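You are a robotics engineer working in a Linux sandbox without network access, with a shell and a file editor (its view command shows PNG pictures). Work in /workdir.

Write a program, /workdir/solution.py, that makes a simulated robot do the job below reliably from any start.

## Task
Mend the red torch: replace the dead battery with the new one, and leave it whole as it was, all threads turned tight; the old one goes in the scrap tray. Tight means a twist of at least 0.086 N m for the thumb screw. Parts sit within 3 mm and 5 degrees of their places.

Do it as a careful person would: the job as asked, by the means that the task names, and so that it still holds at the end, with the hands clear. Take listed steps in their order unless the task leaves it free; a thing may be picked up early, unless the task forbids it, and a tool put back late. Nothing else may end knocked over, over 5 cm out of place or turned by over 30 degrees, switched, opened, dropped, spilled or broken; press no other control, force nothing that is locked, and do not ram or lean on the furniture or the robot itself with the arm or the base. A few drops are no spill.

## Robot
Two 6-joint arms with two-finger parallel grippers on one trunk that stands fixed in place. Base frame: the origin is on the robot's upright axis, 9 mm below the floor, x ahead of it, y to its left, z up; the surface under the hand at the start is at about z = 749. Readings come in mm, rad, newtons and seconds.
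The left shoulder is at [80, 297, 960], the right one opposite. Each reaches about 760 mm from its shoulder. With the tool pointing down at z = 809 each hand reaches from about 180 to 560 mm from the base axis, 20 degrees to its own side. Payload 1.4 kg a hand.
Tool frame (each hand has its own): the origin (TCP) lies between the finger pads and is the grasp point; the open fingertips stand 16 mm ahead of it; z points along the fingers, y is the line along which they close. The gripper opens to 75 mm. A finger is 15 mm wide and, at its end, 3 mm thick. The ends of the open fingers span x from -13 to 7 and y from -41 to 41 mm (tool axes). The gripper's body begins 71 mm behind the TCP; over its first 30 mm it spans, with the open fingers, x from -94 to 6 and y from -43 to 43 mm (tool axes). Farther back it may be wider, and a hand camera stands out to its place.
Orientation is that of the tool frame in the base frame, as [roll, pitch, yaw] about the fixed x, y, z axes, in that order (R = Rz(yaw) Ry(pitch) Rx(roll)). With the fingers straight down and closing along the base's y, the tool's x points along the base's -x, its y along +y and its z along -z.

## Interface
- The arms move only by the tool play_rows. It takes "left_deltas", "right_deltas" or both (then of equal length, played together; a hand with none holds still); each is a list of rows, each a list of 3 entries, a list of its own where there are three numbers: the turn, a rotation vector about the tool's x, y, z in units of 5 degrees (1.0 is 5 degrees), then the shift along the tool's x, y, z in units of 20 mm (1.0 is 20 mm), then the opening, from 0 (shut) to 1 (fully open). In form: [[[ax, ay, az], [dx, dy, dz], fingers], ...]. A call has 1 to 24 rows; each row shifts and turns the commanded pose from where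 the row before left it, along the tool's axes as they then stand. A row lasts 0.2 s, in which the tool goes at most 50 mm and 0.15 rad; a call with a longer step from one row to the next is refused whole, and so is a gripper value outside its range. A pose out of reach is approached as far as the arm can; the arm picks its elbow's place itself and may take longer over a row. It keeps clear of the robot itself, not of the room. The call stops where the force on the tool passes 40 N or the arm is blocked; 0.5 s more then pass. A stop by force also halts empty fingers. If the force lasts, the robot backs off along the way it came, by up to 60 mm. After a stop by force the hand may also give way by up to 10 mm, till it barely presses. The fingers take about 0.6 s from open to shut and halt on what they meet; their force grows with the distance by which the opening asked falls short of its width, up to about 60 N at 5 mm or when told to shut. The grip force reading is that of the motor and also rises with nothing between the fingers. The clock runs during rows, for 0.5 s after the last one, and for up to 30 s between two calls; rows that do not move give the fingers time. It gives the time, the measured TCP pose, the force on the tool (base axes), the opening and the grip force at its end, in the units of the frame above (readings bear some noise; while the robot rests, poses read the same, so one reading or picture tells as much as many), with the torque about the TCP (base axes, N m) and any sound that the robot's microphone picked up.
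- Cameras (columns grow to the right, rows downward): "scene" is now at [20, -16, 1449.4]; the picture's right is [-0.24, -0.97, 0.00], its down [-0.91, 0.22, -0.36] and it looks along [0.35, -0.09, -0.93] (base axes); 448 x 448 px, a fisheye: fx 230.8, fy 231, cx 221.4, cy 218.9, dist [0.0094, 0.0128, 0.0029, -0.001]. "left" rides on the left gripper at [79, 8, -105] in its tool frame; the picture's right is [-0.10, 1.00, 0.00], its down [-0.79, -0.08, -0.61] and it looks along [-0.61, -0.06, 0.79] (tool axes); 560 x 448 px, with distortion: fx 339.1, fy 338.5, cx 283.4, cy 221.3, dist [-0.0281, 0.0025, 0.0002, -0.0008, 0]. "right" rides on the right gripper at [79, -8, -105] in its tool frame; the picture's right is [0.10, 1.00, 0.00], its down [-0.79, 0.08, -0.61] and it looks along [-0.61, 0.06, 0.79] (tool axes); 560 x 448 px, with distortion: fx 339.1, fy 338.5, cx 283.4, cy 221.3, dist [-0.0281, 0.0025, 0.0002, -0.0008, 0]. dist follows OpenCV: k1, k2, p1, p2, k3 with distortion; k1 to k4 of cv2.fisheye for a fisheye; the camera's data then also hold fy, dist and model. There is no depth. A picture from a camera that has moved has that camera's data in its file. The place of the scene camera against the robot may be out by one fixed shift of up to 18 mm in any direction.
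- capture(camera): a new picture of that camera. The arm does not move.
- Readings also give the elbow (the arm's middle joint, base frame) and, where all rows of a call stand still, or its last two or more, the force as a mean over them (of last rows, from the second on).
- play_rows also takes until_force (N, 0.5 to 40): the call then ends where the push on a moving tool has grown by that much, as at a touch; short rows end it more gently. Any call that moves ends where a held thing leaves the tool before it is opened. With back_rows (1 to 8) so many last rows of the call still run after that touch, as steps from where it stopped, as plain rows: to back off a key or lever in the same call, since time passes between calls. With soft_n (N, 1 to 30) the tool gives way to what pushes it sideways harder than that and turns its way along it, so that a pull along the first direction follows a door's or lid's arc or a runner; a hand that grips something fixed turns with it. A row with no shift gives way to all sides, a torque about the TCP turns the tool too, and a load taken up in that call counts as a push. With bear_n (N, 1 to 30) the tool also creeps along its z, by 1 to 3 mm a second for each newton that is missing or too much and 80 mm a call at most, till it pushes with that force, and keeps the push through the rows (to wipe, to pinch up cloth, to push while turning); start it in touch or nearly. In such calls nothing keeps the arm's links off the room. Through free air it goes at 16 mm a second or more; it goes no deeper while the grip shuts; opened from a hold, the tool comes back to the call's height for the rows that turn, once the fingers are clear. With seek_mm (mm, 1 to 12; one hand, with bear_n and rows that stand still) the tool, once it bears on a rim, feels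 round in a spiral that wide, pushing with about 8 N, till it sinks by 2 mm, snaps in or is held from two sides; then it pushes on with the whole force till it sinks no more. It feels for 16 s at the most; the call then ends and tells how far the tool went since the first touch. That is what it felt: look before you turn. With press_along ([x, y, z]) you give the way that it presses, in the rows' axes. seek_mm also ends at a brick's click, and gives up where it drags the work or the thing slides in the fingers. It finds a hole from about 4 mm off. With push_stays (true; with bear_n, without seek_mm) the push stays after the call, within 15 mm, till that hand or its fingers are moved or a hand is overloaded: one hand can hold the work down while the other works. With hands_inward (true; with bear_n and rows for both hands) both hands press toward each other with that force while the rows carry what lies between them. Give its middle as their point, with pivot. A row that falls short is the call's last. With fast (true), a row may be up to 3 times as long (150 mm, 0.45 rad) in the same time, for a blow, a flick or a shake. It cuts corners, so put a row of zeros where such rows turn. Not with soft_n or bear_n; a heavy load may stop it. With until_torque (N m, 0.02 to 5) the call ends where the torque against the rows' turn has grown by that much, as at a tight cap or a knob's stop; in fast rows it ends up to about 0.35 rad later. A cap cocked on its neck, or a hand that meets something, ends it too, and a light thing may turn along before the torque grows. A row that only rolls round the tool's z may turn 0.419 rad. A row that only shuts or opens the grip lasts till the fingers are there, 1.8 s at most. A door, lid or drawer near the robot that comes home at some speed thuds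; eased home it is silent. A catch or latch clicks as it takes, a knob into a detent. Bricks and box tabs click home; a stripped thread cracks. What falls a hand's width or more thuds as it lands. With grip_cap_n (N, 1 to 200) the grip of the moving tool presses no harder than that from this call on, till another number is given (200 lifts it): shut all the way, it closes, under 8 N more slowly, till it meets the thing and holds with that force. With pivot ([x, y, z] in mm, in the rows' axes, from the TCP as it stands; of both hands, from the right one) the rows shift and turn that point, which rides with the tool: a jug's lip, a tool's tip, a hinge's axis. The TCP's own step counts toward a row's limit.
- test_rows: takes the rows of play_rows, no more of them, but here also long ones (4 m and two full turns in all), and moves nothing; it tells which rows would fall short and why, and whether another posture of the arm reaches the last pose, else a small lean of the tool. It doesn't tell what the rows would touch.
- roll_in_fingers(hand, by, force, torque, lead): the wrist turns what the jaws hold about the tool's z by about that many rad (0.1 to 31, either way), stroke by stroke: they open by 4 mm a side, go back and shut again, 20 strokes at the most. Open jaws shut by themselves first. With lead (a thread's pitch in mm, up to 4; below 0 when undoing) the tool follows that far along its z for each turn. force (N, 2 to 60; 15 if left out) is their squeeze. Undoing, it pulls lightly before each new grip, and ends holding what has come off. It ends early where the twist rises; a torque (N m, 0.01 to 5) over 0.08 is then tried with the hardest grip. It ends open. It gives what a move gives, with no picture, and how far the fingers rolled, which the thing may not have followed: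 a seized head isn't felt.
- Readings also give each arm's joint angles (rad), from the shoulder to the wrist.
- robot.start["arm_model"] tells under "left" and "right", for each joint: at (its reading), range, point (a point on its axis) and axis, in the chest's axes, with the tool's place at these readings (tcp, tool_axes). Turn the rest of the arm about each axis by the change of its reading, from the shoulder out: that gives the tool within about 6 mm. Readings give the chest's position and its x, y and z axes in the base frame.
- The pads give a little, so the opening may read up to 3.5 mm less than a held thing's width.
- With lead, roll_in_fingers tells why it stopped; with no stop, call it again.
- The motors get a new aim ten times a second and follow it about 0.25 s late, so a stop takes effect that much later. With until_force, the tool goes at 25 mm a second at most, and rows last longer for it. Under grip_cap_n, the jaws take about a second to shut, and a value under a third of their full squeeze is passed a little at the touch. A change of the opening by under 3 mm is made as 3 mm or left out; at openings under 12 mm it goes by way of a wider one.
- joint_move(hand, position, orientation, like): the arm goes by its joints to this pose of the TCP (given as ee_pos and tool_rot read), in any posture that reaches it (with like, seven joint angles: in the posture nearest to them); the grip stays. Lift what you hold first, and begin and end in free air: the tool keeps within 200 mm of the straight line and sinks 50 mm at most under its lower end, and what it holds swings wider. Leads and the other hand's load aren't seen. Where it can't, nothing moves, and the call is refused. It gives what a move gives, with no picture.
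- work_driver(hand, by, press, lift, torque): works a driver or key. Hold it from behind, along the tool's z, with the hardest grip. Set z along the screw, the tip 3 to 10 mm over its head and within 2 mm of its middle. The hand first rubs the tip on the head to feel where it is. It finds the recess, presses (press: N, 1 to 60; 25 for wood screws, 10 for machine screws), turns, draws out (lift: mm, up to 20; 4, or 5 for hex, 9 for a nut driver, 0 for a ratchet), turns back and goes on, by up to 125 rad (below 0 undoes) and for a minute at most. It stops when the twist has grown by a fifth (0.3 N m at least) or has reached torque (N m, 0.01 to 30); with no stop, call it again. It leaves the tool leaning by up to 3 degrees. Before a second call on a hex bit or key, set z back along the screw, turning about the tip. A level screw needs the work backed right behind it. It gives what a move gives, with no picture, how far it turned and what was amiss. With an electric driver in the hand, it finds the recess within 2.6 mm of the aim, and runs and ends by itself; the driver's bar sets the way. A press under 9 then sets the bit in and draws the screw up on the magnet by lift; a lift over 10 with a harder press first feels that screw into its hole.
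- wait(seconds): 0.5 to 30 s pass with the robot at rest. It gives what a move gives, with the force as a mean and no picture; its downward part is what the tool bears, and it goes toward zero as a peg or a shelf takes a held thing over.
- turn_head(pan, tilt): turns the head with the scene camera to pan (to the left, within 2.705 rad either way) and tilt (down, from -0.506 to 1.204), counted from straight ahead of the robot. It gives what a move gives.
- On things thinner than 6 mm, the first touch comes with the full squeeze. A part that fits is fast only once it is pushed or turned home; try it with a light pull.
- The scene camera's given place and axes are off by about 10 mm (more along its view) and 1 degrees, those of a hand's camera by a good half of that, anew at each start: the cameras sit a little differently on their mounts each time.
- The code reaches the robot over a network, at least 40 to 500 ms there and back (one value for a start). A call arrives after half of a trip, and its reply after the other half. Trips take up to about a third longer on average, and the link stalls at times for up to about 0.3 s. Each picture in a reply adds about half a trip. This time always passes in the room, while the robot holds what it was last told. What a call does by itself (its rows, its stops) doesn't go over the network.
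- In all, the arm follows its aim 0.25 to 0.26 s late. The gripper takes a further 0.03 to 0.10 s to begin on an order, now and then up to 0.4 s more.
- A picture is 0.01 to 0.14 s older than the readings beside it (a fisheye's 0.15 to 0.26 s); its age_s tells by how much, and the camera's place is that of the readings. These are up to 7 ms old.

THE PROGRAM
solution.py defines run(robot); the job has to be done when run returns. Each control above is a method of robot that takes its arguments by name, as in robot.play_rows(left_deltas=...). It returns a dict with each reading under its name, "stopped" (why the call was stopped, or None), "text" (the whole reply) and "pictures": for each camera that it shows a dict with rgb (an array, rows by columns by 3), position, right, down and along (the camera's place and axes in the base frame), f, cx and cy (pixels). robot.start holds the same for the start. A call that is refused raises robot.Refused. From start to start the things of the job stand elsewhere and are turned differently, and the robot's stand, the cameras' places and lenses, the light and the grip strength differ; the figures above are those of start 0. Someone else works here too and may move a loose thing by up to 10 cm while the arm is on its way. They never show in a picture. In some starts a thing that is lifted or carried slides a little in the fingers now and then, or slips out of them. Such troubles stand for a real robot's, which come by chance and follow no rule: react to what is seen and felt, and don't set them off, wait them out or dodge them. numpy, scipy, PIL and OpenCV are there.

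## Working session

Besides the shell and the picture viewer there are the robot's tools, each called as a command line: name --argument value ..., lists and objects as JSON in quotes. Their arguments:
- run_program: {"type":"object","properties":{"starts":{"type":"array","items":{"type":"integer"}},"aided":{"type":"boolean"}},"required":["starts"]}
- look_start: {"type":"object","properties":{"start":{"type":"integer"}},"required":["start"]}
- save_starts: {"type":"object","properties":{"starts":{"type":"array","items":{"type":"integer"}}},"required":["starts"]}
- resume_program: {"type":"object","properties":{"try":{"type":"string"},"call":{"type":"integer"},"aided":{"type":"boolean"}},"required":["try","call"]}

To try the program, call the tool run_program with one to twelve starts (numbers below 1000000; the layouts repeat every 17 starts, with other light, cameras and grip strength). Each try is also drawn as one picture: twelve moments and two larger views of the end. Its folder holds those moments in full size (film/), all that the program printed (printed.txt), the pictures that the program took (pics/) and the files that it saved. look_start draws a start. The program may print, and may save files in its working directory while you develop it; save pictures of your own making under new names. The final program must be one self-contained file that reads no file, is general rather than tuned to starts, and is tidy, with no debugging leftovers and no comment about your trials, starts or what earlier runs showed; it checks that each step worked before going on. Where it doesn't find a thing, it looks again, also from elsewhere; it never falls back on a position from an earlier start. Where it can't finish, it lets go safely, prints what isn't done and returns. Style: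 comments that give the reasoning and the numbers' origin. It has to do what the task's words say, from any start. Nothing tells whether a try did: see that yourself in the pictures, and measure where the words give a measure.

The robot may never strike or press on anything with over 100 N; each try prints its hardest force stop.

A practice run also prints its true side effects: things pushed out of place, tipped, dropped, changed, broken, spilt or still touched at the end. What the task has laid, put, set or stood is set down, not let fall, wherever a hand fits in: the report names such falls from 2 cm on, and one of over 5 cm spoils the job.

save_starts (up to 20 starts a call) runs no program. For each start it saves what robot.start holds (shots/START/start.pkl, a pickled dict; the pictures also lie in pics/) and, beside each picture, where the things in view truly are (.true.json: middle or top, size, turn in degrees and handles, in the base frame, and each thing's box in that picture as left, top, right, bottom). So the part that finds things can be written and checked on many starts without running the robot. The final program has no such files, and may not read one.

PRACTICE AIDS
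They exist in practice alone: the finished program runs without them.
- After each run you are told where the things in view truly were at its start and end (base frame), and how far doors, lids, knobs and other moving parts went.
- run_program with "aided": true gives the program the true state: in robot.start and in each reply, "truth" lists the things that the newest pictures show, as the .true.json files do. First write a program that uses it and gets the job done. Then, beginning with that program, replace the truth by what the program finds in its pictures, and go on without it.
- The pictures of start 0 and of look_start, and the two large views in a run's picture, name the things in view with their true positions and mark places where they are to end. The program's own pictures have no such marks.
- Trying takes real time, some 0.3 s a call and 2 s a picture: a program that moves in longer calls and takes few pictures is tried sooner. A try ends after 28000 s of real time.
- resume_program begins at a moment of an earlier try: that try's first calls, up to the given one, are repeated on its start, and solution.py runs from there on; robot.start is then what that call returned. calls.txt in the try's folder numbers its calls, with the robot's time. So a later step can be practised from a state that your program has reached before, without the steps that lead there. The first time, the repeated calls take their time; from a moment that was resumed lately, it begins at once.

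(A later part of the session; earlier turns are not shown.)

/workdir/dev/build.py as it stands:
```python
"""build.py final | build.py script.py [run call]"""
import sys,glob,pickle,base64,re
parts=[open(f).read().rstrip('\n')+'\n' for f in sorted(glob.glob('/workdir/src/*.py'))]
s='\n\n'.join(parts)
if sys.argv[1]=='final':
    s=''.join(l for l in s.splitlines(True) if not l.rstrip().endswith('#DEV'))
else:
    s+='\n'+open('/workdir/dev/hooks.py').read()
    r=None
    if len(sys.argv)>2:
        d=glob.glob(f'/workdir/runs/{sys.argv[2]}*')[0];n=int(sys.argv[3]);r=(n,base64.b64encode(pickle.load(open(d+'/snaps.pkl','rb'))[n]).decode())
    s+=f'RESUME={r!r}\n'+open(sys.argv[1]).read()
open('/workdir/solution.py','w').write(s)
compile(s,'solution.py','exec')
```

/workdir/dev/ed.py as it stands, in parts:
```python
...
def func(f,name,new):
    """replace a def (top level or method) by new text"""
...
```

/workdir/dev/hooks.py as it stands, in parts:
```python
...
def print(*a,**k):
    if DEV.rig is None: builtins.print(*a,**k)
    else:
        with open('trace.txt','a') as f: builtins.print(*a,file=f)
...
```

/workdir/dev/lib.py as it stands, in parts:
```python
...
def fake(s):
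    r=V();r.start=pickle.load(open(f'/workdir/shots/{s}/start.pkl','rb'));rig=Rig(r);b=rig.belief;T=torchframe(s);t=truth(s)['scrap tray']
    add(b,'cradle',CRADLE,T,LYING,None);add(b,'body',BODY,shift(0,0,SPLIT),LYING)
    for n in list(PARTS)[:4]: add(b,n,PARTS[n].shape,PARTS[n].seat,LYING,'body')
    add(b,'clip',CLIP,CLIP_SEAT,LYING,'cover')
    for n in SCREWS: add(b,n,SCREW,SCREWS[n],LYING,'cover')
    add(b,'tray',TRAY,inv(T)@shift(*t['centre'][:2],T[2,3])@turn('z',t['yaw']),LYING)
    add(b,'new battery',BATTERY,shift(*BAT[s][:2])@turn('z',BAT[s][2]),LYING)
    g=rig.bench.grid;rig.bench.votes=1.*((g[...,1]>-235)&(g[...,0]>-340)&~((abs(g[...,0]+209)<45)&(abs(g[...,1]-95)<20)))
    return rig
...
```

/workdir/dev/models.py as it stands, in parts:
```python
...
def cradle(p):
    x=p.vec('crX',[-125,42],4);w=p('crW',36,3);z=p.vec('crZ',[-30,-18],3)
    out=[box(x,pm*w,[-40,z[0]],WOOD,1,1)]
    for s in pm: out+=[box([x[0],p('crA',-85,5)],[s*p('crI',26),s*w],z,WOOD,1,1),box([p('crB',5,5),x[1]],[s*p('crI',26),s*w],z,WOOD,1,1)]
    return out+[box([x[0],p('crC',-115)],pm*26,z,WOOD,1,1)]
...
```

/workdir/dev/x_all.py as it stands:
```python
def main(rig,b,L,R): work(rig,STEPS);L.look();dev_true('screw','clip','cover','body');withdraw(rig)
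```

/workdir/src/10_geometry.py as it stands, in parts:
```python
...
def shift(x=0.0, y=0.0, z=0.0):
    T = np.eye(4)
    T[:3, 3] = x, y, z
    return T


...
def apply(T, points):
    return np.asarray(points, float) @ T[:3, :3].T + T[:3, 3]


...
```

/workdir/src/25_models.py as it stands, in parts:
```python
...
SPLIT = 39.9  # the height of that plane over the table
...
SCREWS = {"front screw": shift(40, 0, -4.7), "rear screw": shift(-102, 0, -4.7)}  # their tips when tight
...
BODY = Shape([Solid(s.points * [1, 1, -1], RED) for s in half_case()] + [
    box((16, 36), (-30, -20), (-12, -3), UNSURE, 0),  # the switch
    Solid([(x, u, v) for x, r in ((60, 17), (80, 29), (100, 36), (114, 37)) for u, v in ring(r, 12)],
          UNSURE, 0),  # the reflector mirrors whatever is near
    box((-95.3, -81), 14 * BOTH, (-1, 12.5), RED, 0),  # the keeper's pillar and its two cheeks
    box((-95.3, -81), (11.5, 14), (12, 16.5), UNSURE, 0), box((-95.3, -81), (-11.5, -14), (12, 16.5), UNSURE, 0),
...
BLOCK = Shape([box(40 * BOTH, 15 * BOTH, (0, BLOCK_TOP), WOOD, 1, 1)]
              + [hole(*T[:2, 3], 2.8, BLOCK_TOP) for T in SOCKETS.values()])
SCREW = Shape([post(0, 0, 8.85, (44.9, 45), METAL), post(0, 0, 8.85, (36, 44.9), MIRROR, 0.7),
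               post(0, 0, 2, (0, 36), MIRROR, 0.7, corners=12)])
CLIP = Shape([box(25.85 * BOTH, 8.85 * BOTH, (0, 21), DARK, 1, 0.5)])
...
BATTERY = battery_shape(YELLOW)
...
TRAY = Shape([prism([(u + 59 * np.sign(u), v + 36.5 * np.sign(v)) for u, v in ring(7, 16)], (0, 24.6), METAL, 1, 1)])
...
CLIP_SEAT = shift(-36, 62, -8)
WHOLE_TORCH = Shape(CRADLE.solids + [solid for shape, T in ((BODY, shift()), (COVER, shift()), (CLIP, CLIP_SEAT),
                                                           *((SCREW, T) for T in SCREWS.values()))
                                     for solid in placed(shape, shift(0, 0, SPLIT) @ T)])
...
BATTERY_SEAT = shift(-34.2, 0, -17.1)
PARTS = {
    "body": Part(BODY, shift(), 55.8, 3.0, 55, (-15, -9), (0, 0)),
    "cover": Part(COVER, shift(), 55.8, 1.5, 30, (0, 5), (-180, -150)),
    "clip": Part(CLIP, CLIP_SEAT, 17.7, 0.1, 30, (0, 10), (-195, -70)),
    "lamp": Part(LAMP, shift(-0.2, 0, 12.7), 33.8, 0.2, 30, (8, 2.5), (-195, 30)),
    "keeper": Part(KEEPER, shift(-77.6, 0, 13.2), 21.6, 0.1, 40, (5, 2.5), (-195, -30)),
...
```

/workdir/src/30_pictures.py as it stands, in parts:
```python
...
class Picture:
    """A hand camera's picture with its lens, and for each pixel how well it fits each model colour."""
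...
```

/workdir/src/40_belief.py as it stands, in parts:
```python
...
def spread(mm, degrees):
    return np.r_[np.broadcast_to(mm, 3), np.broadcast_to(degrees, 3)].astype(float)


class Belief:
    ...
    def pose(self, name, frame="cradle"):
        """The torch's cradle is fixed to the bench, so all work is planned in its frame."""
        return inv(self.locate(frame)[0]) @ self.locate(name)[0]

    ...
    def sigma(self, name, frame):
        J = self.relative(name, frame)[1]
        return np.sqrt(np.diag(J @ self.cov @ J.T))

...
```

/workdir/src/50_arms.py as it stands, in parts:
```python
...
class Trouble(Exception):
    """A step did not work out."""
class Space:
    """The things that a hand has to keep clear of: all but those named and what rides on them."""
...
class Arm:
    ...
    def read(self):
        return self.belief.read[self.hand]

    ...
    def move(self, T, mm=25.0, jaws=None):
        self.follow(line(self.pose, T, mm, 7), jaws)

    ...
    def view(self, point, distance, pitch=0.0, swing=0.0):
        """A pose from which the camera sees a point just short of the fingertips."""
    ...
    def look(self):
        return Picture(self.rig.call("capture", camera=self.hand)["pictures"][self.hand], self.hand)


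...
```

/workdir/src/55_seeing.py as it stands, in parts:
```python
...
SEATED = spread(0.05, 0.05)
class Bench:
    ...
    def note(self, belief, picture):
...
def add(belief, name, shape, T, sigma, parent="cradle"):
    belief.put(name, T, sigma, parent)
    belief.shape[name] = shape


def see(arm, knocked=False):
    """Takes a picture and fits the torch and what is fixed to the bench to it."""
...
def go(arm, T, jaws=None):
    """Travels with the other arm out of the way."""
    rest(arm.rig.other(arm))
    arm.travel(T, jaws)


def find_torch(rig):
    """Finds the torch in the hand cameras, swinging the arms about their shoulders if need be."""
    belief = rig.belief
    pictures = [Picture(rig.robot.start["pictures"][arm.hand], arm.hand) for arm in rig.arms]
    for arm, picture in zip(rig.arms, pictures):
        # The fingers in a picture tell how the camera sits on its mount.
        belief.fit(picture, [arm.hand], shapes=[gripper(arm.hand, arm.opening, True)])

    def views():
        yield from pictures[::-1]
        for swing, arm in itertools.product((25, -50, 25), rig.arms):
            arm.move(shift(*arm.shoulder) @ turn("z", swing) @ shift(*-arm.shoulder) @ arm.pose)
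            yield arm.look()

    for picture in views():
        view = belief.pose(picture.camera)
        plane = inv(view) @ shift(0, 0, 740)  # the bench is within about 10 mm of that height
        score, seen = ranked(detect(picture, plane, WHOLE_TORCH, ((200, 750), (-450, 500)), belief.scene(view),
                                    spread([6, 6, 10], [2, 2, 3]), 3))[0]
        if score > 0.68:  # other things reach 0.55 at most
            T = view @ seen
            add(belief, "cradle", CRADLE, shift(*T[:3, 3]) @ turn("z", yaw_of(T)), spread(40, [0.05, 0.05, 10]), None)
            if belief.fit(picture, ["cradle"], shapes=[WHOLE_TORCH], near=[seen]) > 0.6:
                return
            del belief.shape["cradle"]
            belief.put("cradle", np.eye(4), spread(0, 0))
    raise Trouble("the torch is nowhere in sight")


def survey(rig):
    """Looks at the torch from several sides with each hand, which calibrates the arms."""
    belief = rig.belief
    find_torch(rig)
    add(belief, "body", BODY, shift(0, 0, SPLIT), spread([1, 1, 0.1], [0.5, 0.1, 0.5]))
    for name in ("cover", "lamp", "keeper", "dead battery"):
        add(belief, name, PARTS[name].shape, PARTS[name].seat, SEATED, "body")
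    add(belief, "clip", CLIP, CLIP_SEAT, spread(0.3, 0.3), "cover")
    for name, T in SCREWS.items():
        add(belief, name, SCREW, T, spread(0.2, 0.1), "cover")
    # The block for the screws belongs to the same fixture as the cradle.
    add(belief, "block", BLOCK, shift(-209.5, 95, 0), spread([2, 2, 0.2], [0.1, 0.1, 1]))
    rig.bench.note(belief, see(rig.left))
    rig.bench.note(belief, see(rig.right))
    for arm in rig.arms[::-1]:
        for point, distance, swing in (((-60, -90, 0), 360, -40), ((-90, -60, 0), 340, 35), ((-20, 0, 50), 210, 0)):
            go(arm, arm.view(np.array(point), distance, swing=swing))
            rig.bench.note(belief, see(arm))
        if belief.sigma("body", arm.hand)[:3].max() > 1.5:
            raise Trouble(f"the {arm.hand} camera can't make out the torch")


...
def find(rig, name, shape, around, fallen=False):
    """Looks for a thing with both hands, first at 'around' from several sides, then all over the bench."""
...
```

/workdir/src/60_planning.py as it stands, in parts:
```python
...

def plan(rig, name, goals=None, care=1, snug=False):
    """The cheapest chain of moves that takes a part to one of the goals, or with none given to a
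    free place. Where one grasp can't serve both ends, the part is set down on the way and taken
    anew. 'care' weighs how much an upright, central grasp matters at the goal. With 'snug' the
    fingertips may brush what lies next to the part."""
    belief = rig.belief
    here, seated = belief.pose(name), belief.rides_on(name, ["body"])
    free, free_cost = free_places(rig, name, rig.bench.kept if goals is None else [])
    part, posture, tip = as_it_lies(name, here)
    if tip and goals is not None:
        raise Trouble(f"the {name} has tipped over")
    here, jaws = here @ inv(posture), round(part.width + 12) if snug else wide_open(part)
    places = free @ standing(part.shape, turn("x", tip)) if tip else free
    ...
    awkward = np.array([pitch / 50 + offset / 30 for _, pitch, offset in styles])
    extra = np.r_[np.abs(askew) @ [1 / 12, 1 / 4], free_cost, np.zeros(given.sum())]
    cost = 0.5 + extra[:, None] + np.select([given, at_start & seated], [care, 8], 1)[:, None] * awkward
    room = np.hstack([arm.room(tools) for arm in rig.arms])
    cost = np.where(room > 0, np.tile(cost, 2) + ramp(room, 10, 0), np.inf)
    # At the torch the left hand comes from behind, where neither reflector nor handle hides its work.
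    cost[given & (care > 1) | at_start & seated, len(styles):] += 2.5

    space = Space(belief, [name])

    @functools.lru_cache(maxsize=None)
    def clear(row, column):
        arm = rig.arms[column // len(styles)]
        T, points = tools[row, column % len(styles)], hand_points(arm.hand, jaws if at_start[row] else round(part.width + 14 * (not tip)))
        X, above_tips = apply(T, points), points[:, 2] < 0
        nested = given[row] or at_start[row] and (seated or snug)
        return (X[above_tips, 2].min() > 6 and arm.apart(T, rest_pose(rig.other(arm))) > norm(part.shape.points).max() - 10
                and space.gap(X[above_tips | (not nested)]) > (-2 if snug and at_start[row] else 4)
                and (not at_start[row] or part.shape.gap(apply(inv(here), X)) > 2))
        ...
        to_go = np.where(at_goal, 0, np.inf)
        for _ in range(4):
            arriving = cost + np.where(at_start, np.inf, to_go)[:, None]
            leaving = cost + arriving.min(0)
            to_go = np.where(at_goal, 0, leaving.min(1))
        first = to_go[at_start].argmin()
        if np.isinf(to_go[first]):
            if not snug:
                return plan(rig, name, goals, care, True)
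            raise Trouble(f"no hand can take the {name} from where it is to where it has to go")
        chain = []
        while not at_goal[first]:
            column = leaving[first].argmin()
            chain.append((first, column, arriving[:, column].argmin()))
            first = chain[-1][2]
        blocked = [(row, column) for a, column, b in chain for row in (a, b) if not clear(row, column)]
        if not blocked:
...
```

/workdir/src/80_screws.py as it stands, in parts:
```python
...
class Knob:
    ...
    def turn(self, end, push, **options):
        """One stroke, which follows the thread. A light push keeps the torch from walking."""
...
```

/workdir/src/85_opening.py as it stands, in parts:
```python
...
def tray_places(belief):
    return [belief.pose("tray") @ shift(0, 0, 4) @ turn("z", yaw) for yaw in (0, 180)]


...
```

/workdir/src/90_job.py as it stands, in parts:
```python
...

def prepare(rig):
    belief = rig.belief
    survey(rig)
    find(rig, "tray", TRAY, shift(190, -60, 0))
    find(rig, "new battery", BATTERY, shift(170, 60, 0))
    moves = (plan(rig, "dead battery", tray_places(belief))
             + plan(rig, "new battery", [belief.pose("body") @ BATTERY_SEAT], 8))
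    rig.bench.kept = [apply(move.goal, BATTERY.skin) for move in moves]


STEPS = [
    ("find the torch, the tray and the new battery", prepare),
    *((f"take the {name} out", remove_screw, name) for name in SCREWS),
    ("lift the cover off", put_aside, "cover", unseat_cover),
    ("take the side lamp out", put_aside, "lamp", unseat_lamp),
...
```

```bash
cd /workdir && cat src/85_opening.py src/87_closing.py src/88_recovery.py
```

```text
# ---------------------------------------------------------------------------------------------
# Taking the torch apart
# ---------------------------------------------------------------------------------------------

def draw(arm, height):
    """Draws the held part off its seat. If the torch comes along, it is set down again."""
    name, T = arm.held, arm.intent[0]
    arm.press(raised(T, height), 0 * UP, 4)
    if drawn_out(arm) < 8:
        arm.press(T, 0 * UP, 4)
        let_go(arm, "body", SEATED)
        arm.belief.put(name, PARTS[name].seat, SEATED, "body")
        raise Trouble(f"the {name} sticks")
    watch(arm)


def unseat_cover(move, name):
    """Lifting the cover prises the clip off the body's half of the handle; it stays on the cover's."""
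    take_hold(move, name)
    move.arm.belief.loosen("clip", spread(1.5, 1.5))
    draw(move.arm, 45)


def unseat_lamp(move, name):
    take_hold(move, name)
    draw(move.arm, 25)


def unseat_keeper(move, name):
    """The keeper's peg holds more than the torch weighs, so it is rocked off like a tooth while
    the fingertips press on the battery."""
    arm, belief = move.arm, move.arm.belief
    T = raised(belief.pose(name) @ move.grasp, -2.5)
    arm.grip(27)
    arm.press(T, -8 * UP)
    take_hold(move, name, 60)
    pivot = belief.pose("body") @ PARTS[name].seat
    arm.rig.sounds.clear()
    for angle in (5, 9, -6, 14, -9):
        arm.press(pivot @ turn("y", -angle) @ inv(pivot) @ T, -8 * UP)
        if arm.rig.heard("pop"):
            break
    arm.press(T, 0 * UP)
    draw(arm, 25)


@contextlib.contextmanager
def held_down(arm, spots, force):
    """Presses the torch into its cradle with the shut fingertips, beside the other hand, on one
    of the spots (in the torch's frame, the best first)."""
    belief, other = arm.belief, arm.rig.other(arm)
    space, points = Space(belief, []), hand_points(arm.hand, 0)
    other_hand = gripper(other.hand, round(other.opening), False)

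    def merit(T):
        X = apply(T, points)
        apart = min(other_hand.gap(apply(inv(raised(other.pose, h)), X)) for h in (-15, 0, 20, 40))
        return min(arm.room(T), apart, 3 * space.gap(X[points[:, 2] < -10]), 15)

    T = max((shift(*p) @ pointing(bearing(p - arm.shoulder) + swing, 58) @ turn("z", roll) @ shift(0, 0, -TIP)
             for p in apply(belief.pose("body"), spots) for swing in (0, 15, -15, 30, -30, 45, -45) for roll in (90, -90)),
            key=merit)
    dev_say("hold", merit(T), T)  #DEV
    if merit(T) < 5:
        raise Trouble("there is no room to hold the torch down")
    away = raised(T @ shift(0, 0, -70), 40)
    arm.travel(away, 0)
    try:
        see(arm)
        arm.move(raised(T, 14))
        see(arm)
        arm.settle(raised(T, 8), 1.5)
        arm.press(T, -force * UP)
        yield
    finally:
        arm.press(raised(T, 12), 0 * UP, 15)
        arm.move(away)


def unseat_battery(move, name):
    """The battery sits tighter than the torch weighs, so the other hand holds the torch down."""
    arm = move.arm
    take_hold(move, name)
    with held_down(arm.rig.other(arm), [(22, 2, 14), (-91, -5, 14)], 15):  # on the bulkhead or the pillar
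        T = arm.pose
        for height in (10, 20, 30, 45, 60, 75, 90):
            arm.press(raised(T, height), 0 * UP, 4)
            if arm.pose[2, 3] > T[2, 3] + 34:
                break
    if drawn_out(arm) < 25:
        raise Trouble(f"the {name} sticks")
    watch(arm)


def put_aside(rig, name, unseat):
    if rig.belief.parent[name] == "body":
        move = fetch(rig, name, unseat=unseat)
        set_down(move.arm, move.goal)


def tray_places(belief):
    return [belief.pose("tray") @ shift(0, 0, 4) @ turn("z", yaw) for yaw in (0, 180)]


def in_tray(belief, name):
    X = belief.skin(name, "tray")
    return (np.abs(X).max(0) < (68, 46, 52)).all() and X[:, 2].min() < 8


def scrap(rig, name):
    belief = rig.belief
    for _ in range(3):
        if in_tray(belief, name):
            return
        move = fetch(rig, name, tray_places(belief), unseat=unseat_battery)
        set_down(move.arm, move.goal, "tray")
    raise Trouble(f"the {name} doesn't stay in the tray")
# ---------------------------------------------------------------------------------------------
# Putting the torch together
# ---------------------------------------------------------------------------------------------

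def sits(arm, name, seat, within=2.0):
    """Looks whether a part is on its seat, and well inside the 3 mm and 5 degrees that are allowed."""
    belief = arm.belief
    jolted(belief)
    belief.loosen(name, spread(1, 1))
    found = belief.refit(see(arm), name, [belief.value[name], seat], spread(1.2, 1.2))
    miss = to_vector(inv(seat) @ belief.pose(name, "body"))
    dev_say("off seat", name, found, miss)  #DEV
    return found and norm(miss[:3]) < within and norm(miss[3:]) < 1.8 * within


def bring_in(rig, name, rim, ahead=0.0):
    """Fetches a part and starts it into its seat."""
    seat = shift(ahead) @ PARTS[name].seat
    fitting = Fitting(fetch(rig, name, [rig.belief.pose("body") @ seat], 8).arm, "body", seat)
    fitting.enter(rim)
    return fitting


def lay_in(rig, name, rim, within=2.0):
    fitting = bring_in(rig, name, rim)
    arm = fitting.arm
    arm.press(fitting.tool(0), 0 * UP, 3)
    arm.press(fitting.tool(0), -3 * UP, 4)
    let_go(arm, "body", SEATED)
    if not sits(arm, name, fitting.seat, within):
        raise Trouble(f"the {name} isn't on its seat")
    return arm


def over(arm, point):
    """The most upright pose that puts the fingertips on a point of the torch."""
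    tip = arm.belief.pose("body") @ shift(*point)
    return max((tip @ pointing(0, lean) @ shift(0, 0, -TIP) for lean in range(0, 45, 4)), key=lambda T: min(arm.room(T), 15))


def press_home(arm, T):
    """Pushes down with the fingertips at T, harder each time, till a catch snaps in."""
    see(arm)
    arm.settle(raised(T, 12), 1)
    arm.rig.sounds.clear()
    for force in (6, 10, 14, 18, 23, 28):
        arm.press(T, -force * UP, 4)
        if arm.rig.heard("snap"):
            break
    arm.press(raised(T, 10), 0 * UP, 12)
    return arm.rig.heard("snap")


def fit_battery(rig, name):
    """Goes in black end first, as the dead one lay: down the middle of the bay, then along its
    rear wall, past the contacts."""
    fitting = bring_in(rig, name, 31, 0.85)
    arm = fitting.arm
    for height in (15, 5, 0):
        arm.press(fitting.tool(height, -2), 0 * UP, 4)
    for force in (5, 10, 15, 21, 28):
        arm.press(fitting.tool(0), -force * UP)
        dev_say("battery", force, fitting.height)  #DEV
        if force >= 15 and fitting.height < 1.2:
            break
    let_go(arm, "body", SEATED)
    if not sits(arm, name, BATTERY_SEAT):
        raise Trouble(f"the {name} isn't down in its bay")


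def fit_keeper(rig, name):
    rig.sounds.clear()
    arm = lay_in(rig, name, PEG, 4)
    snapped = rig.heard("snap")
    if not snapped:
        T = over(arm, (-87, 0, 22.4))
        arm.move(raised(T, 22), jaws=13)  # a fingertip on either side of the peg
        snapped = press_home(arm, T)
        arm.move(raised(T, 40), jaws=50)
    if not (sits(arm, name, PARTS[name].seat) and snapped):
        raise Trouble(f"the {name} doesn't snap on")


def fit_clip(rig, name):
    """The clip rides loose on the cover's half of the handle. It is slid to and fro till it drops
    between two ribs there. Pressing it home would tip the torch, so the other hand holds that down."""
    arm = fetch(rig, name, [rig.belief.pose("body") @ CLIP_SEAT], 8).arm
    fitting = Fitting(arm, "body", CLIP_SEAT)
    rig.sounds.clear()
    with held_down(rig.other(arm), [(x, -8, COVER_TOP + 1) for x in (-40, -70, 0, 30, -100)], 12):
        for x in (-7, 7, -3, 0):
            arm.press(fitting.tool(0, x), -0.5 * UP, 2)
        arm.press(fitting.tool(0), -5 * UP)
        open_jaws(arm, "cover", spread(1, 1))
        T, snapped = over(arm, (-36, 62, 13)), rig.heard("snap")
        arm.move(raised(T, 18))
        if not snapped:
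            arm.grip(6)
            snapped = press_home(arm, T)
    arm.move(raised(T, 40), jaws=50)
    dev_true("clip", "cover")  #DEV
    if not (sits(arm, name, CLIP_SEAT, 4) and snapped):
        raise Trouble("the clip doesn't snap on")
# ---------------------------------------------------------------------------------------------
# When something has gone wrong
# ---------------------------------------------------------------------------------------------

def empty_hand(arm):
    """Leaves a held part where it is if that is its seat, or else sets it down at a safe place."""
    rig, belief, name = arm.rig, arm.belief, arm.held
    if name == "body":
        let_go(arm, "cradle", spread(2, 2))
    elif norm((belief.pose(name, "body") - PARTS[name].seat)[:3, 3]) < 8:
        let_go(arm, "cover" if name in (*SCREWS, "clip") else "body", spread(1, 1))
    elif name in SCREWS:
        Knob(rig, name).insert("block", BLOCK_TOP)
    else:
        belief.load[arm.hand] = PARTS[name].weight
        arm.press(raised(arm.pose, 15), 0 * UP)
        watch(arm)
        places, cost = free_places(rig, name, [])
        places = places @ as_it_lies(name, belief.pose(name))[1]
        tools = places @ inv(belief.value[name])
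        cost += norm((tools - arm.pose)[:, :3, 3]) / 100 + 10 * ramp(arm.room(tools), 8, -20)
        set_down(arm, places[cost.argmin()])


def set_right(rig, name):
    """Gets a fallen part to lie flat on the bench, a quarter turn at a time."""
    for _ in range(5):
        if lies_flat(rig.belief.pose(name)) or name == "dead battery" and in_tray(rig.belief, name):
            return
        move = fetch(rig, name)
        set_down(move.arm, move.goal)
        dev_true(name.split()[0])  #DEV
    raise Trouble(f"the {name} doesn't lie flat")


def reseat_torch(rig, within):
    """Puts the torch back in its cradle if it has slid forward by more than 'within'."""
    belief, arm, part = rig.belief, rig.left, PARTS["body"]
    waist = (part.grip[0], 0, part.grip[1])
    for _ in range(3):
        slid = belief.pose("body")[0, 3]
        dev_say("slid", slid)  #DEV
        if slid < within:
            return
        go(arm, raised(over(arm, waist), 60), FULL_OPENING)
        see(arm)
        arm.settle(raised(over(arm, waist), 40), 2)
        T = over(arm, waist)
        arm.settle(T, 1.5)
        grasp = inv(belief.pose("body")) @ T
        take_hold(Move(arm, grasp, grasp, None, part, FULL_OPENING), "body")
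        fitting, lift = Fitting(arm, "cradle", shift(0, 0, SPLIT)), 16 if slid > 20 else 4
        for T in (raised(T, lift), fitting.tool(lift, 3), fitting.tool(2, 3)):
            arm.press(T, 0 * UP)
        arm.press(fitting.tool(2), np.array([-3.0, 0, 0]))
        arm.press(fitting.tool(-4), np.array([-2.0, 0, 0]))
        let_go(arm, "cradle", spread(2, 2))
        see(arm, True)
        jolted(belief)
    raise Trouble("the torch doesn't go back into its cradle")


def free_hands(rig):
    belief = rig.belief
    for arm in rig.arms:
        if arm.held and holding(arm):
            empty_hand(arm)
        elif arm.held:
            rig.lost.add(arm.held)
            belief.attach(arm.held, "cradle", LYING)
            arm.held, belief.load[arm.hand] = None, 0.0
        if "body" in belief.shape and arm.pose[2, 3] < 130:
            arm.grip(max(arm.jaws, min(arm.opening + 8, FULL_OPENING)))
            arm.move(raised(arm.pose, 50))


def recover(rig):
    """Gets to a state from which a step can begin anew: the hands empty, the torch in its cradle,
    and each loose part found and lying flat."""
    belief = rig.belief
    free_hands(rig)
    for name in sorted(rig.lost):
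        if name == "body":
            see(rig.left, True)
        else:
            find(rig, name, PARTS[name].shape, belief.pose(name), True)
        dev_true(name.split()[0], "body")  #DEV
        rig.lost.remove(name)
    if "body" in belief.shape:
        for name in PARTS:
            if name != "body" and belief.parent.get(name) == "cradle":
                set_right(rig, name)
        reseat_torch(rig, 8)
```

```bash
cd /workdir && cat > /tmp/t1.py <<'EOF'
exec(open('/workdir/dev/lib.py').read())
import time
def dev_say(*a): print('   ',*a)
for s in range(17):
    rig=fake(s);b=rig.belief
    for mode in ('asis','open'):
        if mode=='open':
            for n in ('cover','lamp','keeper','dead battery','clip',*SCREWS): b.shape.pop(n)
        t=time.time()
        try: plan(rig,'new battery',[b.pose('body')@BATTERY_SEAT],8);r='ok'
        except Trouble as e: r=e
        print(s,mode,r,round(time.time()-t,1))
EOF
python3 /tmp/t1.py 2>&1 | cut -c1-220
```

```text
Traceback (most recent call last):
  File "/tmp/t1.py", line 10, in <module>
    try: plan(rig,'new battery',[b.pose('body')@BATTERY_SEAT],8);r='ok'
                                 ~~~~~~^^^^^^^^
  File "/workdir/src/40_belief.py", line 106, in pose
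    return inv(self.locate(frame)[0]) @ self.locate(name)[0]
                                        ~~~~~~~~~~~^^^^^^
  File "/workdir/src/40_belief.py", line 99, in locate
    T, J = self.arm(name) if name in SIDE else self.locate(self.parent[name])
                                               ~~~~~~~~~~~^^^^^^^^^^^^^^^^^^^
  File "/workdir/src/40_belief.py", line 99, in locate
    T, J = self.arm(name) if name in SIDE else self.locate(self.parent[name])
                                               ~~~~~~~~~~~^^^^^^^^^^^^^^^^^^^
  File "/workdir/src/40_belief.py", line 99, in locate
    T, J = self.arm(name) if name in SIDE else self.locate(self.parent[name])
                                               ~~~~~~~~~~~^^^^^^^^^^^^^^^^^^^
RecursionError: maximum recursion depth exceeded
```

```bash
cd /workdir && cat src/80_screws.py && cat dev/hooks.py | head -80
```

```text
# ---------------------------------------------------------------------------------------------
# The thumb screws
# ---------------------------------------------------------------------------------------------

class Knob:
    """Turns a thumb screw with the fingertips, in strokes as long as the wrist allows, and carries
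    it between the torch and the block."""

    PITCH = 0.7  # M4
    HEAD = 41  # the middle of the head over the screw's tip

    def __init__(self, rig, name):
        self.belief, self.name = rig.belief, name
        choices = []
        for self.arm, self.lean in itertools.product([arm for arm in rig.arms if arm.held] or rig.arms, (0, 15, 24, 32, 40)):
            sweep, at_block = (np.ptp(self.span(frame)) for frame in ("body", "block"))
            choices.append((min(sweep, 2 * at_block) - self.lean, self.arm, self.lean))
        merit, self.arm, self.lean = max(choices, key=lambda choice: choice[0])
        if merit < 20:
            raise Trouble(f"no hand can work the {name}")
        self.low, self.high = self.span("body")
        self.screw, self.yaw = rig.belief.pose(name), None
        dev_say(name, self.arm.hand, self.lean, self.low, self.high)  #DEV

    def seat(self, frame):
        return (SOCKETS if frame == "block" else SCREWS)[self.name]

    @property
    def height(self):
        return (self.screw - self.belief.pose("body") @ SCREWS[self.name])[2, 3]

    def tool(self, screw, yaw, height=0.0):
        """The pads on the head of a screw at that pose. A lean brings the wrist, which stands
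        beside the fingers' line, over the screw and so saves reach."""
        return shift(*apply(screw, (self.HEAD + height) * UP)) @ pointing(yaw, self.lean) @ inv(PADS)

    def span(self, frame):
        """The least and the greatest yaw of the hand at the screw's place in the torch or the block."""
        screw = self.belief.pose(frame) @ self.seat(frame)
        yaws = bearing(screw[:3, 3] - self.arm.shoulder) + np.arange(-116, 117, 4.0)
        room = self.arm.room(np.array([[self.tool(screw, yaw, height) for yaw in yaws] for height in (0, 50)])).min(0)
        barred = np.flatnonzero(np.r_[True, room < 7, True])
        k = np.diff(barred).argmax()
        return yaws[[barred[k], max(barred[k], barred[k + 1] - 2)]]

    def look(self):
        belief, name = self.belief, self.name
        jolted(belief)
        picture = see(self.arm)
        belief.loosen(name, spread([0.1, 0.1, 1], 0.3))
        if belief.fit(picture, [name], 0.3) < 0.3:
            raise Trouble(f"the {name} isn't where it was")
        self.screw = belief.pose(name)

    def grip(self, yaw, squeeze):
        """Takes the head with the hand at that yaw, coming from afar or from the last stroke's end."""
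        arm = self.arm
        if self.yaw is None:
            go(arm, self.tool(self.screw, yaw, 25), 40)
            self.look()
            arm.move(self.tool(self.screw, yaw, 2), 15)
        else:
            self.release()
            arm.drive([(self.tool(self.screw, a), 0 * UP, 34) for a in self.yaws(yaw)], fast=True)
        self.look()
        self.yaw = yaw
        arm.settle(self.tool(self.screw, yaw), 1, 3)
        grasp = self.tool(np.eye(4), yaw - yaw_of(self.screw))
        take_hold(Move(arm, grasp, grasp, None, PARTS[self.name], 34), self.name, squeeze)

    def yaws(self, end):
        return np.linspace(self.yaw, end, int(abs(end - self.yaw) / 23.5) + 2)[1:]

    def release(self):
        """Leaves the screw standing in the cover."""
        self.arm.held, self.belief.load[self.arm.hand] = None, 0.0
        self.belief.put(self.name, raised(self.seat("body"), self.height), spread([0.3, 0.3, 1], 0.3), "cover")
        self.arm.drive([(self.tool(self.screw, self.yaw), 0 * UP, jaws) for jaws in (None, 34, 34)])

    def turn(self, end, push, **options):
        """One stroke, which follows the thread. A light push keeps the torch from walking."""
        start, yaws = self.yaw, self.yaws(end)
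        try:
            self.arm.drive([(self.tool(self.screw, a, (a - start) / 360 * self.PITCH), -push * UP, None) for a in yaws],
                           fast=True, **options)
        finally:
            middle = (start + end) / 2
            self.yaw = middle + wrap(yaw_of(self.arm.pose) + 180 - middle)

    def insert(self, frame, rim):
        """Feeds the held screw into its hole in the cover or the block, and leaves it there."""
        spin = turn("z", self.span(frame).mean() + 180 - yaw_of(inv(self.belief.value[self.name])))
        fitting = Fitting(self.arm, frame, self.seat(frame) @ spin)
        fitting.enter(rim - fitting.seat[2, 3])
        self.arm.press(fitting.tool(-2), 0 * UP)
        dev_say("depth", fitting.height)  #DEV
        if fitting.height > 12:
            raise Trouble(f"the {self.name} sticks in its hole")
        let_go(self.arm, frame, SEATED)
        self.belief.put(self.name, raised(self.seat(frame), 4 * (frame == "cover")), spread([0.5, 0.5, 1], 1.2), frame)
        self.yaw = None
        self.look()


def remove_screw(rig, name):
    if rig.belief.parent[name] == "block":
        return
    knob = Knob(rig, name)
    arm, sweep = knob.arm, (knob.high - knob.low) / 360
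    for turns in np.arange(sweep, 14, sweep):
        knob.grip(knob.low, 50 if turns == sweep else 25)
        if turns < 4.8:  # five turns of the thread are in the body
            knob.turn(knob.high, 2)
            continue
        # A screw that is let go at the thread's end catches again, so it is drawn up while turning.
        knob.turn(knob.high - 30, -0.5)
        knob.yaw = knob.high
        arm.press(knob.tool(knob.screw, knob.high, 15), 0 * UP)
        if drawn_out(arm) > 11:
            arm.press(raised(arm.pose, 28), 0 * UP)
            knob.insert("block", BLOCK_TOP)
            return
        arm.press(knob.tool(knob.screw, knob.high), 0 * UP)
    raise Trouble(f"the {name} doesn't come free")


def fit_screw(rig, name):
    if rig.belief.parent[name] == "cover":
        return
    knob = Knob(rig, name)
    knob.grip(knob.span("block").mean(), 30)
    knob.arm.press(raised(knob.arm.pose, 42), 0 * UP)
    knob.insert("cover", COVER_TOP)


def tighten_screw(rig, name):
    knob = Knob(rig, name)
    arm = knob.arm
    for _ in np.arange(0, 14, (knob.high - knob.low) / 360):
        knob.grip(knob.high, 30)
        try:
            knob.turn(knob.low, 2.5, until_torque=0.1)
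            stopped = False
        except Trouble as trouble:
            if "torque" not in str(trouble):
                raise
            stopped = True
        dev_say("twist", arm.twist, knob.height)  #DEV
        if stopped or arm.twist > 0.07:
            knob.grip(knob.high, 48)
            twists = []
            for _ in range(5):
                knob.turn(knob.yaw - 7, 2.5)
                twists.append(arm.twist)
            dev_say("proof", np.array(twists), knob.height)  #DEV
            if np.median(twists[-3:]) > 0.14:
                break
    else:
        raise Trouble(f"the {name} doesn't get tight")
    knob.release()
    arm.move(raised(arm.pose, 30))
    knob.look()
    if knob.height > 2:
        raise Trouble(f"the {name} binds before it is down")
# development hooks
import pickle, os, base64, zlib, traceback, time
np.set_printoptions(precision=2, suppress=True, linewidth=200)
class DEV:
    log=[]; n=0; verbose=True; truth={}; snaps={}; draw=True; out='.'; t0=time.time(); torch=None; rig=None
import builtins
def print(*a,**k):
    if DEV.rig is None: builtins.print(*a,**k)
    else:
        with open('trace.txt','a') as f: builtins.print(*a,file=f)
def ff(v,d=1): return ' '.join(f'{x:.{d}f}' for x in v)
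def dev_truth(reply):
    for t in reply.get('truth') or []:
        if 'centre' in t: DEV.truth[t['name']]=t
    if DEV.torch is None and 'case cover' in DEV.truth:
        t=DEV.truth['case cover'];DEV.torch=shift(*t['centre'][:2],t['foot_top_z'][0])@turn('z',t['yaw'])@shift(0,-14.5,-40)
def dev_state(b):
    d=dict(b.__dict__);d['shape']={n:[k for k,v in globals().items() if v is s][0] for n,s in b.shape.items()}
    return pickle.dumps(d)
def dev_restore(b,blob):
    d=pickle.loads(blob);d['shape']={n:globals().get(k,SCREW) for n,k in d['shape'].items()};b.__dict__.update(d)
def dev_call(rig,control,k,o):
    DEV.n+=1;dev_truth(o);o=dict(o);o['n']=DEV.n
    o['pictures']={c:{a:(None if a=='rgb' else v) for a,v in p.items()}|{'key':p['rgb'][200,200:208].tobytes()} for c,p in (o.get('pictures') or {}).items()}
    if control=='capture': o['belief']=zlib.compress(dev_state(rig.belief))
    else: o['arms']={a.hand:(a.command,a.lag,a.pose) for a in rig.arms}
    DEV.log.append((control,k,o))
    if control=='capture' or not DEV.verbose: return
    for h in [h for h in SIDE if h+'_deltas' in k or k.get('hand')==h] or ['left']:
        a=getattr(rig,h);T=a.pose;R=a.base[:3,:3];r=rig.readings
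        e=Rotation.from_matrix((T@turn('y',180))[:3,:3]).as_euler('ZYX',degrees=True)*[1,-1,1]
        extra={a:b for a,b in o.items() if not a.startswith(('left','right','chest','head','clock','text','pictures','truth','stopped in','stops so','arms')) and b is not None and a!='n'}
        opt=' '.join(f'{a}={b}' for a,b in k.items() if not a.endswith('deltas') and a!='hand')
        print(f"{DEV.n} t{r['clock']:.0f} {h[0].upper()}{len(k.get(h+'_deltas',[])) or control} {opt} tip[{ff(apply(T,TIP*UP))}] r[{ff(e)}] push[{ff(a.push)}] Mz{r[h+'_moment'][2]} o{r[h+'_opening']} g{r[h+'_grip_force']:.0f}",extra or '')
def dev_spot(name,L):
    if DEV.verbose: print('   spot',name,'; '.join(f'{s:.2f} [{ff(T[:3,3],0)} {yaw_of(T):.0f} l{lean_of(T):.0f}]' for s,T in L[:3]))
def dev_fit(b,pic,names,m,d,share,enough):
    found,poses,z=m.found,m.poses,m.z
    if enough>1: return
    if m.count<8:
        if DEV.verbose: print("   fit: not in view",names[0])
        return
    if DEV.verbose: print(f"   fit {DEV.n}{pic.camera[0]} {share:.2f}{'' if share>=enough else ' NO'} z{norm(z):.1f}",'; '.join(f"{n} {e.agreement(T):.2f}/{len(e)}"+(f" [{ff(x)}]" if i==0 else '') for i,(n,e,T,x) in enumerate(zip(names,found,poses,d.reshape(-1,6)))))
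    if not DEV.draw: return
    s=2
    if not hasattr(pic,'im'): pic.im=cv2.resize(np.clip(255*(np.maximum(pic.rgb[...,::-1],0)/255.)**.8,0,255).astype(np.uint8),None,fx=s,fy=s,interpolation=cv2.INTER_CUBIC);pic.n=DEV.n
    for E,T in zip(found,poses):
        if not len(E): continue
        r,t,_=E.residuals(T,2.);u=(pic.project(apply(T,E.points))+.5)*s-.5
        for a,m,c in zip(u,r,t):
            cv2.circle(pic.im,tuple(np.rint(a*16).astype(int)),16,(255,0,255) if share<enough else (0,255,0) if abs(m)<.6 and c>.12 else (0,255,255) if abs(m)<1.2 and c>.12 else (255,128,0),-1,cv2.LINE_AA,4)
    cv2.imwrite(f'{DEV.out}/fit_{pic.n:04d}.jpg',pic.im[::-1,::-1],[cv2.IMWRITE_JPEG_QUALITY,80])
def dev_save():
    pickle.dump(DEV.log,open('log.pkl','wb'));pickle.dump(DEV.snaps,open('snaps.pkl','wb'))
def dev_snap(tag=''):
    rig=DEV.rig
    if rig is None: return
    print('== SNAP',DEV.n,tag,f'({time.time()-DEV.t0:.0f} s)')
    if DEV.n in DEV.snaps: return
    DEV.snaps[DEV.n]=zlib.compress(pickle.dumps((dev_state(rig.belief),{h:{k:v for k,v in getattr(rig,h).__dict__.items() if k not in('rig','belief')} for h in SIDE},rig.readings|{'pictures':{}},DEV.torch,rig.bench.__dict__|{'lost':rig.lost})))
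def dev_resume(rig,resume):
    st,arms,readings,DEV.torch,rig.bench.__dict__=pickle.loads(zlib.decompress(base64.b64decode(resume[1])));DEV.n=resume[0]
    dev_restore(rig.belief,st);rig.lost=rig.bench.__dict__.pop('lost',set())
    for a in rig.arms: a.__dict__.update(arms[a.hand]);a.held_width=a.held_width or a.held and PARTS[a.held].width
def dev_say(*a): print('   >',*[ff(x) if isinstance(x,np.ndarray) and x.ndim==1 else ff(to_vector(x)) if isinstance(x,np.ndarray) else round(float(x),2) if isinstance(x,(float,np.floating)) else x for x in a])
def dev_true(*names):
    if DEV.rig is None: return
    for t in DEV.rig.readings.get('truth') or []:
        if 'centre' in t and any(n in t['name'] for n in names):
            T=inv(DEV.torch)@shift(*t['centre']);print('    true',t['name'],ff(T[:3,3]),'yaw',round(wrap(t.get('yaw',0)-yaw_of(DEV.torch))),'tilt',t.get('tilt'),ff(np.array(t.get('foot_top_z',[0,0]))-DEV.torch[2,3],0))
def dev_trouble(e,tries):
    builtins.print(DEV.n,str(e).split(';')[0][-60:]);print('   > at',' < '.join(f.name for f in traceback.extract_tb(e.__traceback__)[:0:-1]));dev_snap('trouble')
    if tries>=3 and 'left the tool' not in str(e): raise RuntimeError('too many')
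def dev_step(what):
    dev_snap(str([s[0] for s in STEPS].index(what)+1)+' '+' '.join(what.split()[2:]))
def run(robot):
    rig=DEV.rig=Rig(robot);DEV.log.append(('start',{},dict(robot.start)))
    try:
        if RESUME: dev_resume(rig,RESUME)
        dev_truth(robot.start)
```

```bash
cd /workdir && sed -i "s/for n in list(PARTS)\[:4\]/for n in ('cover','lamp','keeper','dead battery')/" dev/lib.py && sed -i "s/^    add(b,'tray',TRAY/    add(b,'block',BLOCK,shift(-209.5,95,0),LYING)\n    add(b,'tray',TRAY/" dev/lib.py && python3 /tmp/t1.py 2>&1 | cut -c1-220
```

```text
0 asis no hand can take the new battery from where it is to where it has to go 0.8
    plan new battery ('right', (180, 32, 0), (-10, 0), 10, '20 -150 0') ('left', (0, 0, 0), '', 43, '-34 0 0')
0 open ok 0.2
1 asis no hand can take the new battery from where it is to where it has to go 0.8
    plan new battery ('right', (180, 44, 0), (0, 0), 12, '20 -150 0') ('left', (0, 0, 0), '', 42, '-34 -0 0')
1 open ok 0.2
2 asis no hand can take the new battery from where it is to where it has to go 0.8
    plan new battery ('right', (0, 52, 12), (10, 0), 18, '-20 -150 0') ('left', (0, 0, 0), '', 23, '-34 -0 0')
2 open ok 0.2
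3 asis no hand can take the new battery from where it is to where it has to go 0.7
    plan new battery ('left', (0, 24, 0), (0, 0), 18, '20 -150 0') ('left', (0, 0, 0), '', 36, '-34 -0 0')
3 open ok 0.2
4 asis no hand can take the new battery from where it is to where it has to go 0.8
    plan new battery ('right', (0, 40, 0), (0, 0), 9, '20 -130 60') ('left', (0, 0, 0), '', 18, '-34 -0 0')
4 open ok 0.2
5 asis no hand can take the new battery from where it is to where it has to go 0.6
    plan new battery ('left', (180, 36, 0), (0, 0), 14, '40 -150 90') ('left', (0, 0, 0), '', 29, '-34 0 0')
5 open ok 0.2
6 asis no hand can take the new battery from where it is to where it has to go 1.2
    plan new battery ('left', (0, 56, 0), (10, 0), 7, '20 -130 60') ('left', (0, 0, 0), '', 12, '-34 -0 0')
6 open ok 0.2
7 asis no hand can take the new battery from where it is to where it has to go 1.3
    plan new battery ('left', (0, 52, 0), (0, 0), 9, '20 -150 0') ('left', (0, 0, 0), '', 29, '-34 -0 0')
7 open ok 0.2
8 asis no hand can take the new battery from where it is to where it has to go 0.9
    plan new battery ('left', (0, 0, 0), (0, 0), 37, '-34 -0 0')
8 open ok 0.2
9 asis no hand can take the new battery from where it is to where it has to go 1.1
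    plan new battery ('right', (180, 0, 0), (10, 0), 5, '20 -150 0') ('left', (0, 0, 0), '', 43, '-34 0 0')
9 open ok 0.2
10 asis no hand can take the new battery from where it is to where it has to go 1.2
    plan new battery ('right', (180, 28, 0), (0, 0), 17, '20 -150 0') ('left', (0, 8, 0), '', 36, '-34 0 0')
10 open ok 0.2
11 asis no hand can take the new battery from where it is to where it has to go 0.8
    plan new battery ('right', (0, 56, 0), (0, 0), 3, '40 -130 30') ('left', (0, 0, 0), '', 33, '-34 -0 0')
11 open ok 0.2
12 asis no hand can take the new battery from where it is to where it has to go 0.7
    plan new battery ('left', (180, 56, 24), (30, 0), 3, '20 -150 -120') ('left', (0, 0, 0), '', 5, '-34 -0 0')
12 open ok 0.2
13 asis no hand can take the new battery from where it is to where it has to go 0.8
    plan new battery ('left', (0, 56, 12), (-20, 0), 3, '20 -130 60') ('left', (0, 0, 0), '', 24, '-34 -0 0')
13 open ok 0.2
14 asis no hand can take the new battery from where it is to where it has to go 0.8
    plan new battery ('left', (180, 56, 0), (-10, 0), 7, '20 -150 -120') ('left', (0, 0, 0), '', 6, '-34 -0 0')
14 open ok 0.2
15 asis no hand can take the new battery from where it is to where it has to go 0.8
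    plan new battery ('right', (0, 48, 24), (30, 0), 12, '-20 -110 0') ('left', (0, 0, 0), '', 12, '-34 -0 0')
15 open ok 0.2
16 asis no hand can take the new battery from where it is to where it has to go 0.7
    plan new battery ('left', (180, 36, 0), (0, 0), 10, '40 -130 90') ('left', (0, 0, 0), '', 31, '-34 -0 0')
16 open ok 0.2
```

```bash
cd /workdir && cat > /tmp/e.py <<'EOF'
from dev.ed import *
sub('60','def plan(rig, name, goals=None, care=1, snug=False):','def plan(rig, name, goals=None, care=1, without=(), snug=False):')
sub('60','''anew. 'care' weighs how much an upright, central grasp matters at the goal. With 'snug' the
    fingertips may brush what lies next to the part."""''','''anew. 'care' weighs how much an upright, central grasp matters at the goal. 'without' names
    things that will be out of the way. With 'snug' the fingertips may brush the part's neighbours."""''')
sub('60','    space = Space(belief, [name])\n\n    @functools','    space = Space(belief, [name, *without])\n\n    @functools')
sub('60','return plan(rig, name, goals, care, True)','return plan(rig, name, goals, care, without, True)')
func('90','prepare','''def prepare(rig):
    """Finds the things, and keeps the places free where the batteries will change hands."""
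    belief = rig.belief
    if "body" not in belief.shape:
        find_torch(rig)
    survey(rig)
    # Both are sought first on the lens's side of the cradle; the block takes up the other side.
    for name, shape, around in (("tray", TRAY, shift(190, -60, 0)), ("new battery", BATTERY, shift(170, 60, 0))):
        if name not in belief.shape:
            find(rig, name, shape, around)
    for name, goals, care in (("dead battery", tray_places(belief), 1), ("new battery", [belief.pose("body") @ BATTERY_SEAT], 8)):
        with contextlib.suppress(Trouble):
            rig.bench.kept += [apply(move.goal, BATTERY.skin) for move in plan(rig, name, goals, care, ["cover"])]
''')
sub('55','''    """Finds the torch in the hand cameras, swinging the arms about their shoulders if need be."""''','''    """Finds the torch in the hand cameras, turning the hands to either side if need be."""''')
sub('55','''    pictures = [Picture(rig.robot.start["pictures"][arm.hand], arm.hand) for arm in rig.arms]''','''    pictures = [arm.look() for arm in rig.arms]''')
sub('55','''        for swing, arm in itertools.product((25, -50, 25), rig.arms):
            arm.move(shift(*arm.shoulder) @ turn("z", swing) @ shift(*-arm.shoulder) @ arm.pose)''','''        for swing, arm in itertools.product((35, -70, 35), rig.arms):
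            arm.move(arm.pose @ turn("z", swing))''')
sub('55','''shapes=[WHOLE_TORCH], near=[seen]) > 0.6:
                return
''','''shapes=[WHOLE_TORCH], near=[seen]) > 0.6:
                return add_torch(belief)
''')
sub('55','''def find_torch(rig):''','''def add_torch(belief):
    add(belief, "body", BODY, shift(0, 0, SPLIT), spread([1, 1, 0.1], [0.5, 0.1, 0.5]))
    for name in ("cover", "lamp", "keeper", "dead battery"):
        add(belief, name, PARTS[name].shape, PARTS[name].seat, SEATED, "body")
    add(belief, "clip", CLIP, CLIP_SEAT, spread(0.3, 0.3), "cover")
    for name, T in SCREWS.items():
        add(belief, name, SCREW, T, spread(0.2, 0.1), "cover")
    # The block for the screws belongs to the same fixture as the cradle.
    add(belief, "block", BLOCK, shift(-209.5, 95, 0), spread([2, 2, 0.2], [0.1, 0.1, 1]))


def find_torch(rig):''')
func('55','survey','''def survey(rig):
    """Looks at the torch from several sides with each hand, which calibrates the arms."""
    belief = rig.belief
    for arm in rig.arms:
        rig.bench.note(belief, see(arm))
    for arm in rig.arms[::-1]:
        for point, distance, swing in (((-60, -90, 0), 360, -40), ((-90, -60, 0), 340, 35), ((-20, 0, 50), 210, 0)):
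            go(arm, arm.view(np.array(point), distance, swing=swing))
            rig.bench.note(belief, see(arm))
        if belief.sigma("body", arm.hand)[:3].max() > 1.5:
            raise Trouble(f"the {arm.hand} camera can't make out the torch")
''')
EOF
PYTHONPATH=. python3 /tmp/e.py && cat > /tmp/t1.py <<'EOF'
exec(open('/workdir/dev/lib.py').read())
def dev_say(*a): pass
for s in range(17):
    rig=fake(s);b=rig.belief;r=[]
    for name, goals, care in (("dead battery", tray_places(b), 1), ("new battery", [b.pose("body") @ BATTERY_SEAT], 8)):
        try: r.append(len(plan(rig,name,goals,care,['cover'])))
        except Trouble as e: r.append(e)
    print(s,r,end='; ')
EOF
python3 /tmp/t1.py && python3 dev/build.py dev/x_all.py
```

```text
0 [2, 2]; 1 [2, 2]; 2 [2, 2]; 3 [2, 2]; 4 [2, 2]; 5 [2, 2]; 6 [2, 2]; 7 [2, 2]; 8 [2, 1]; 9 [2, 2]; 10 [1, 2]; 11 [2, 2]; 12 [2, 2]; 13 [2, 2]; 14 [2, 2]; 15 [2, 2]; 16 [2, 2]; 
```

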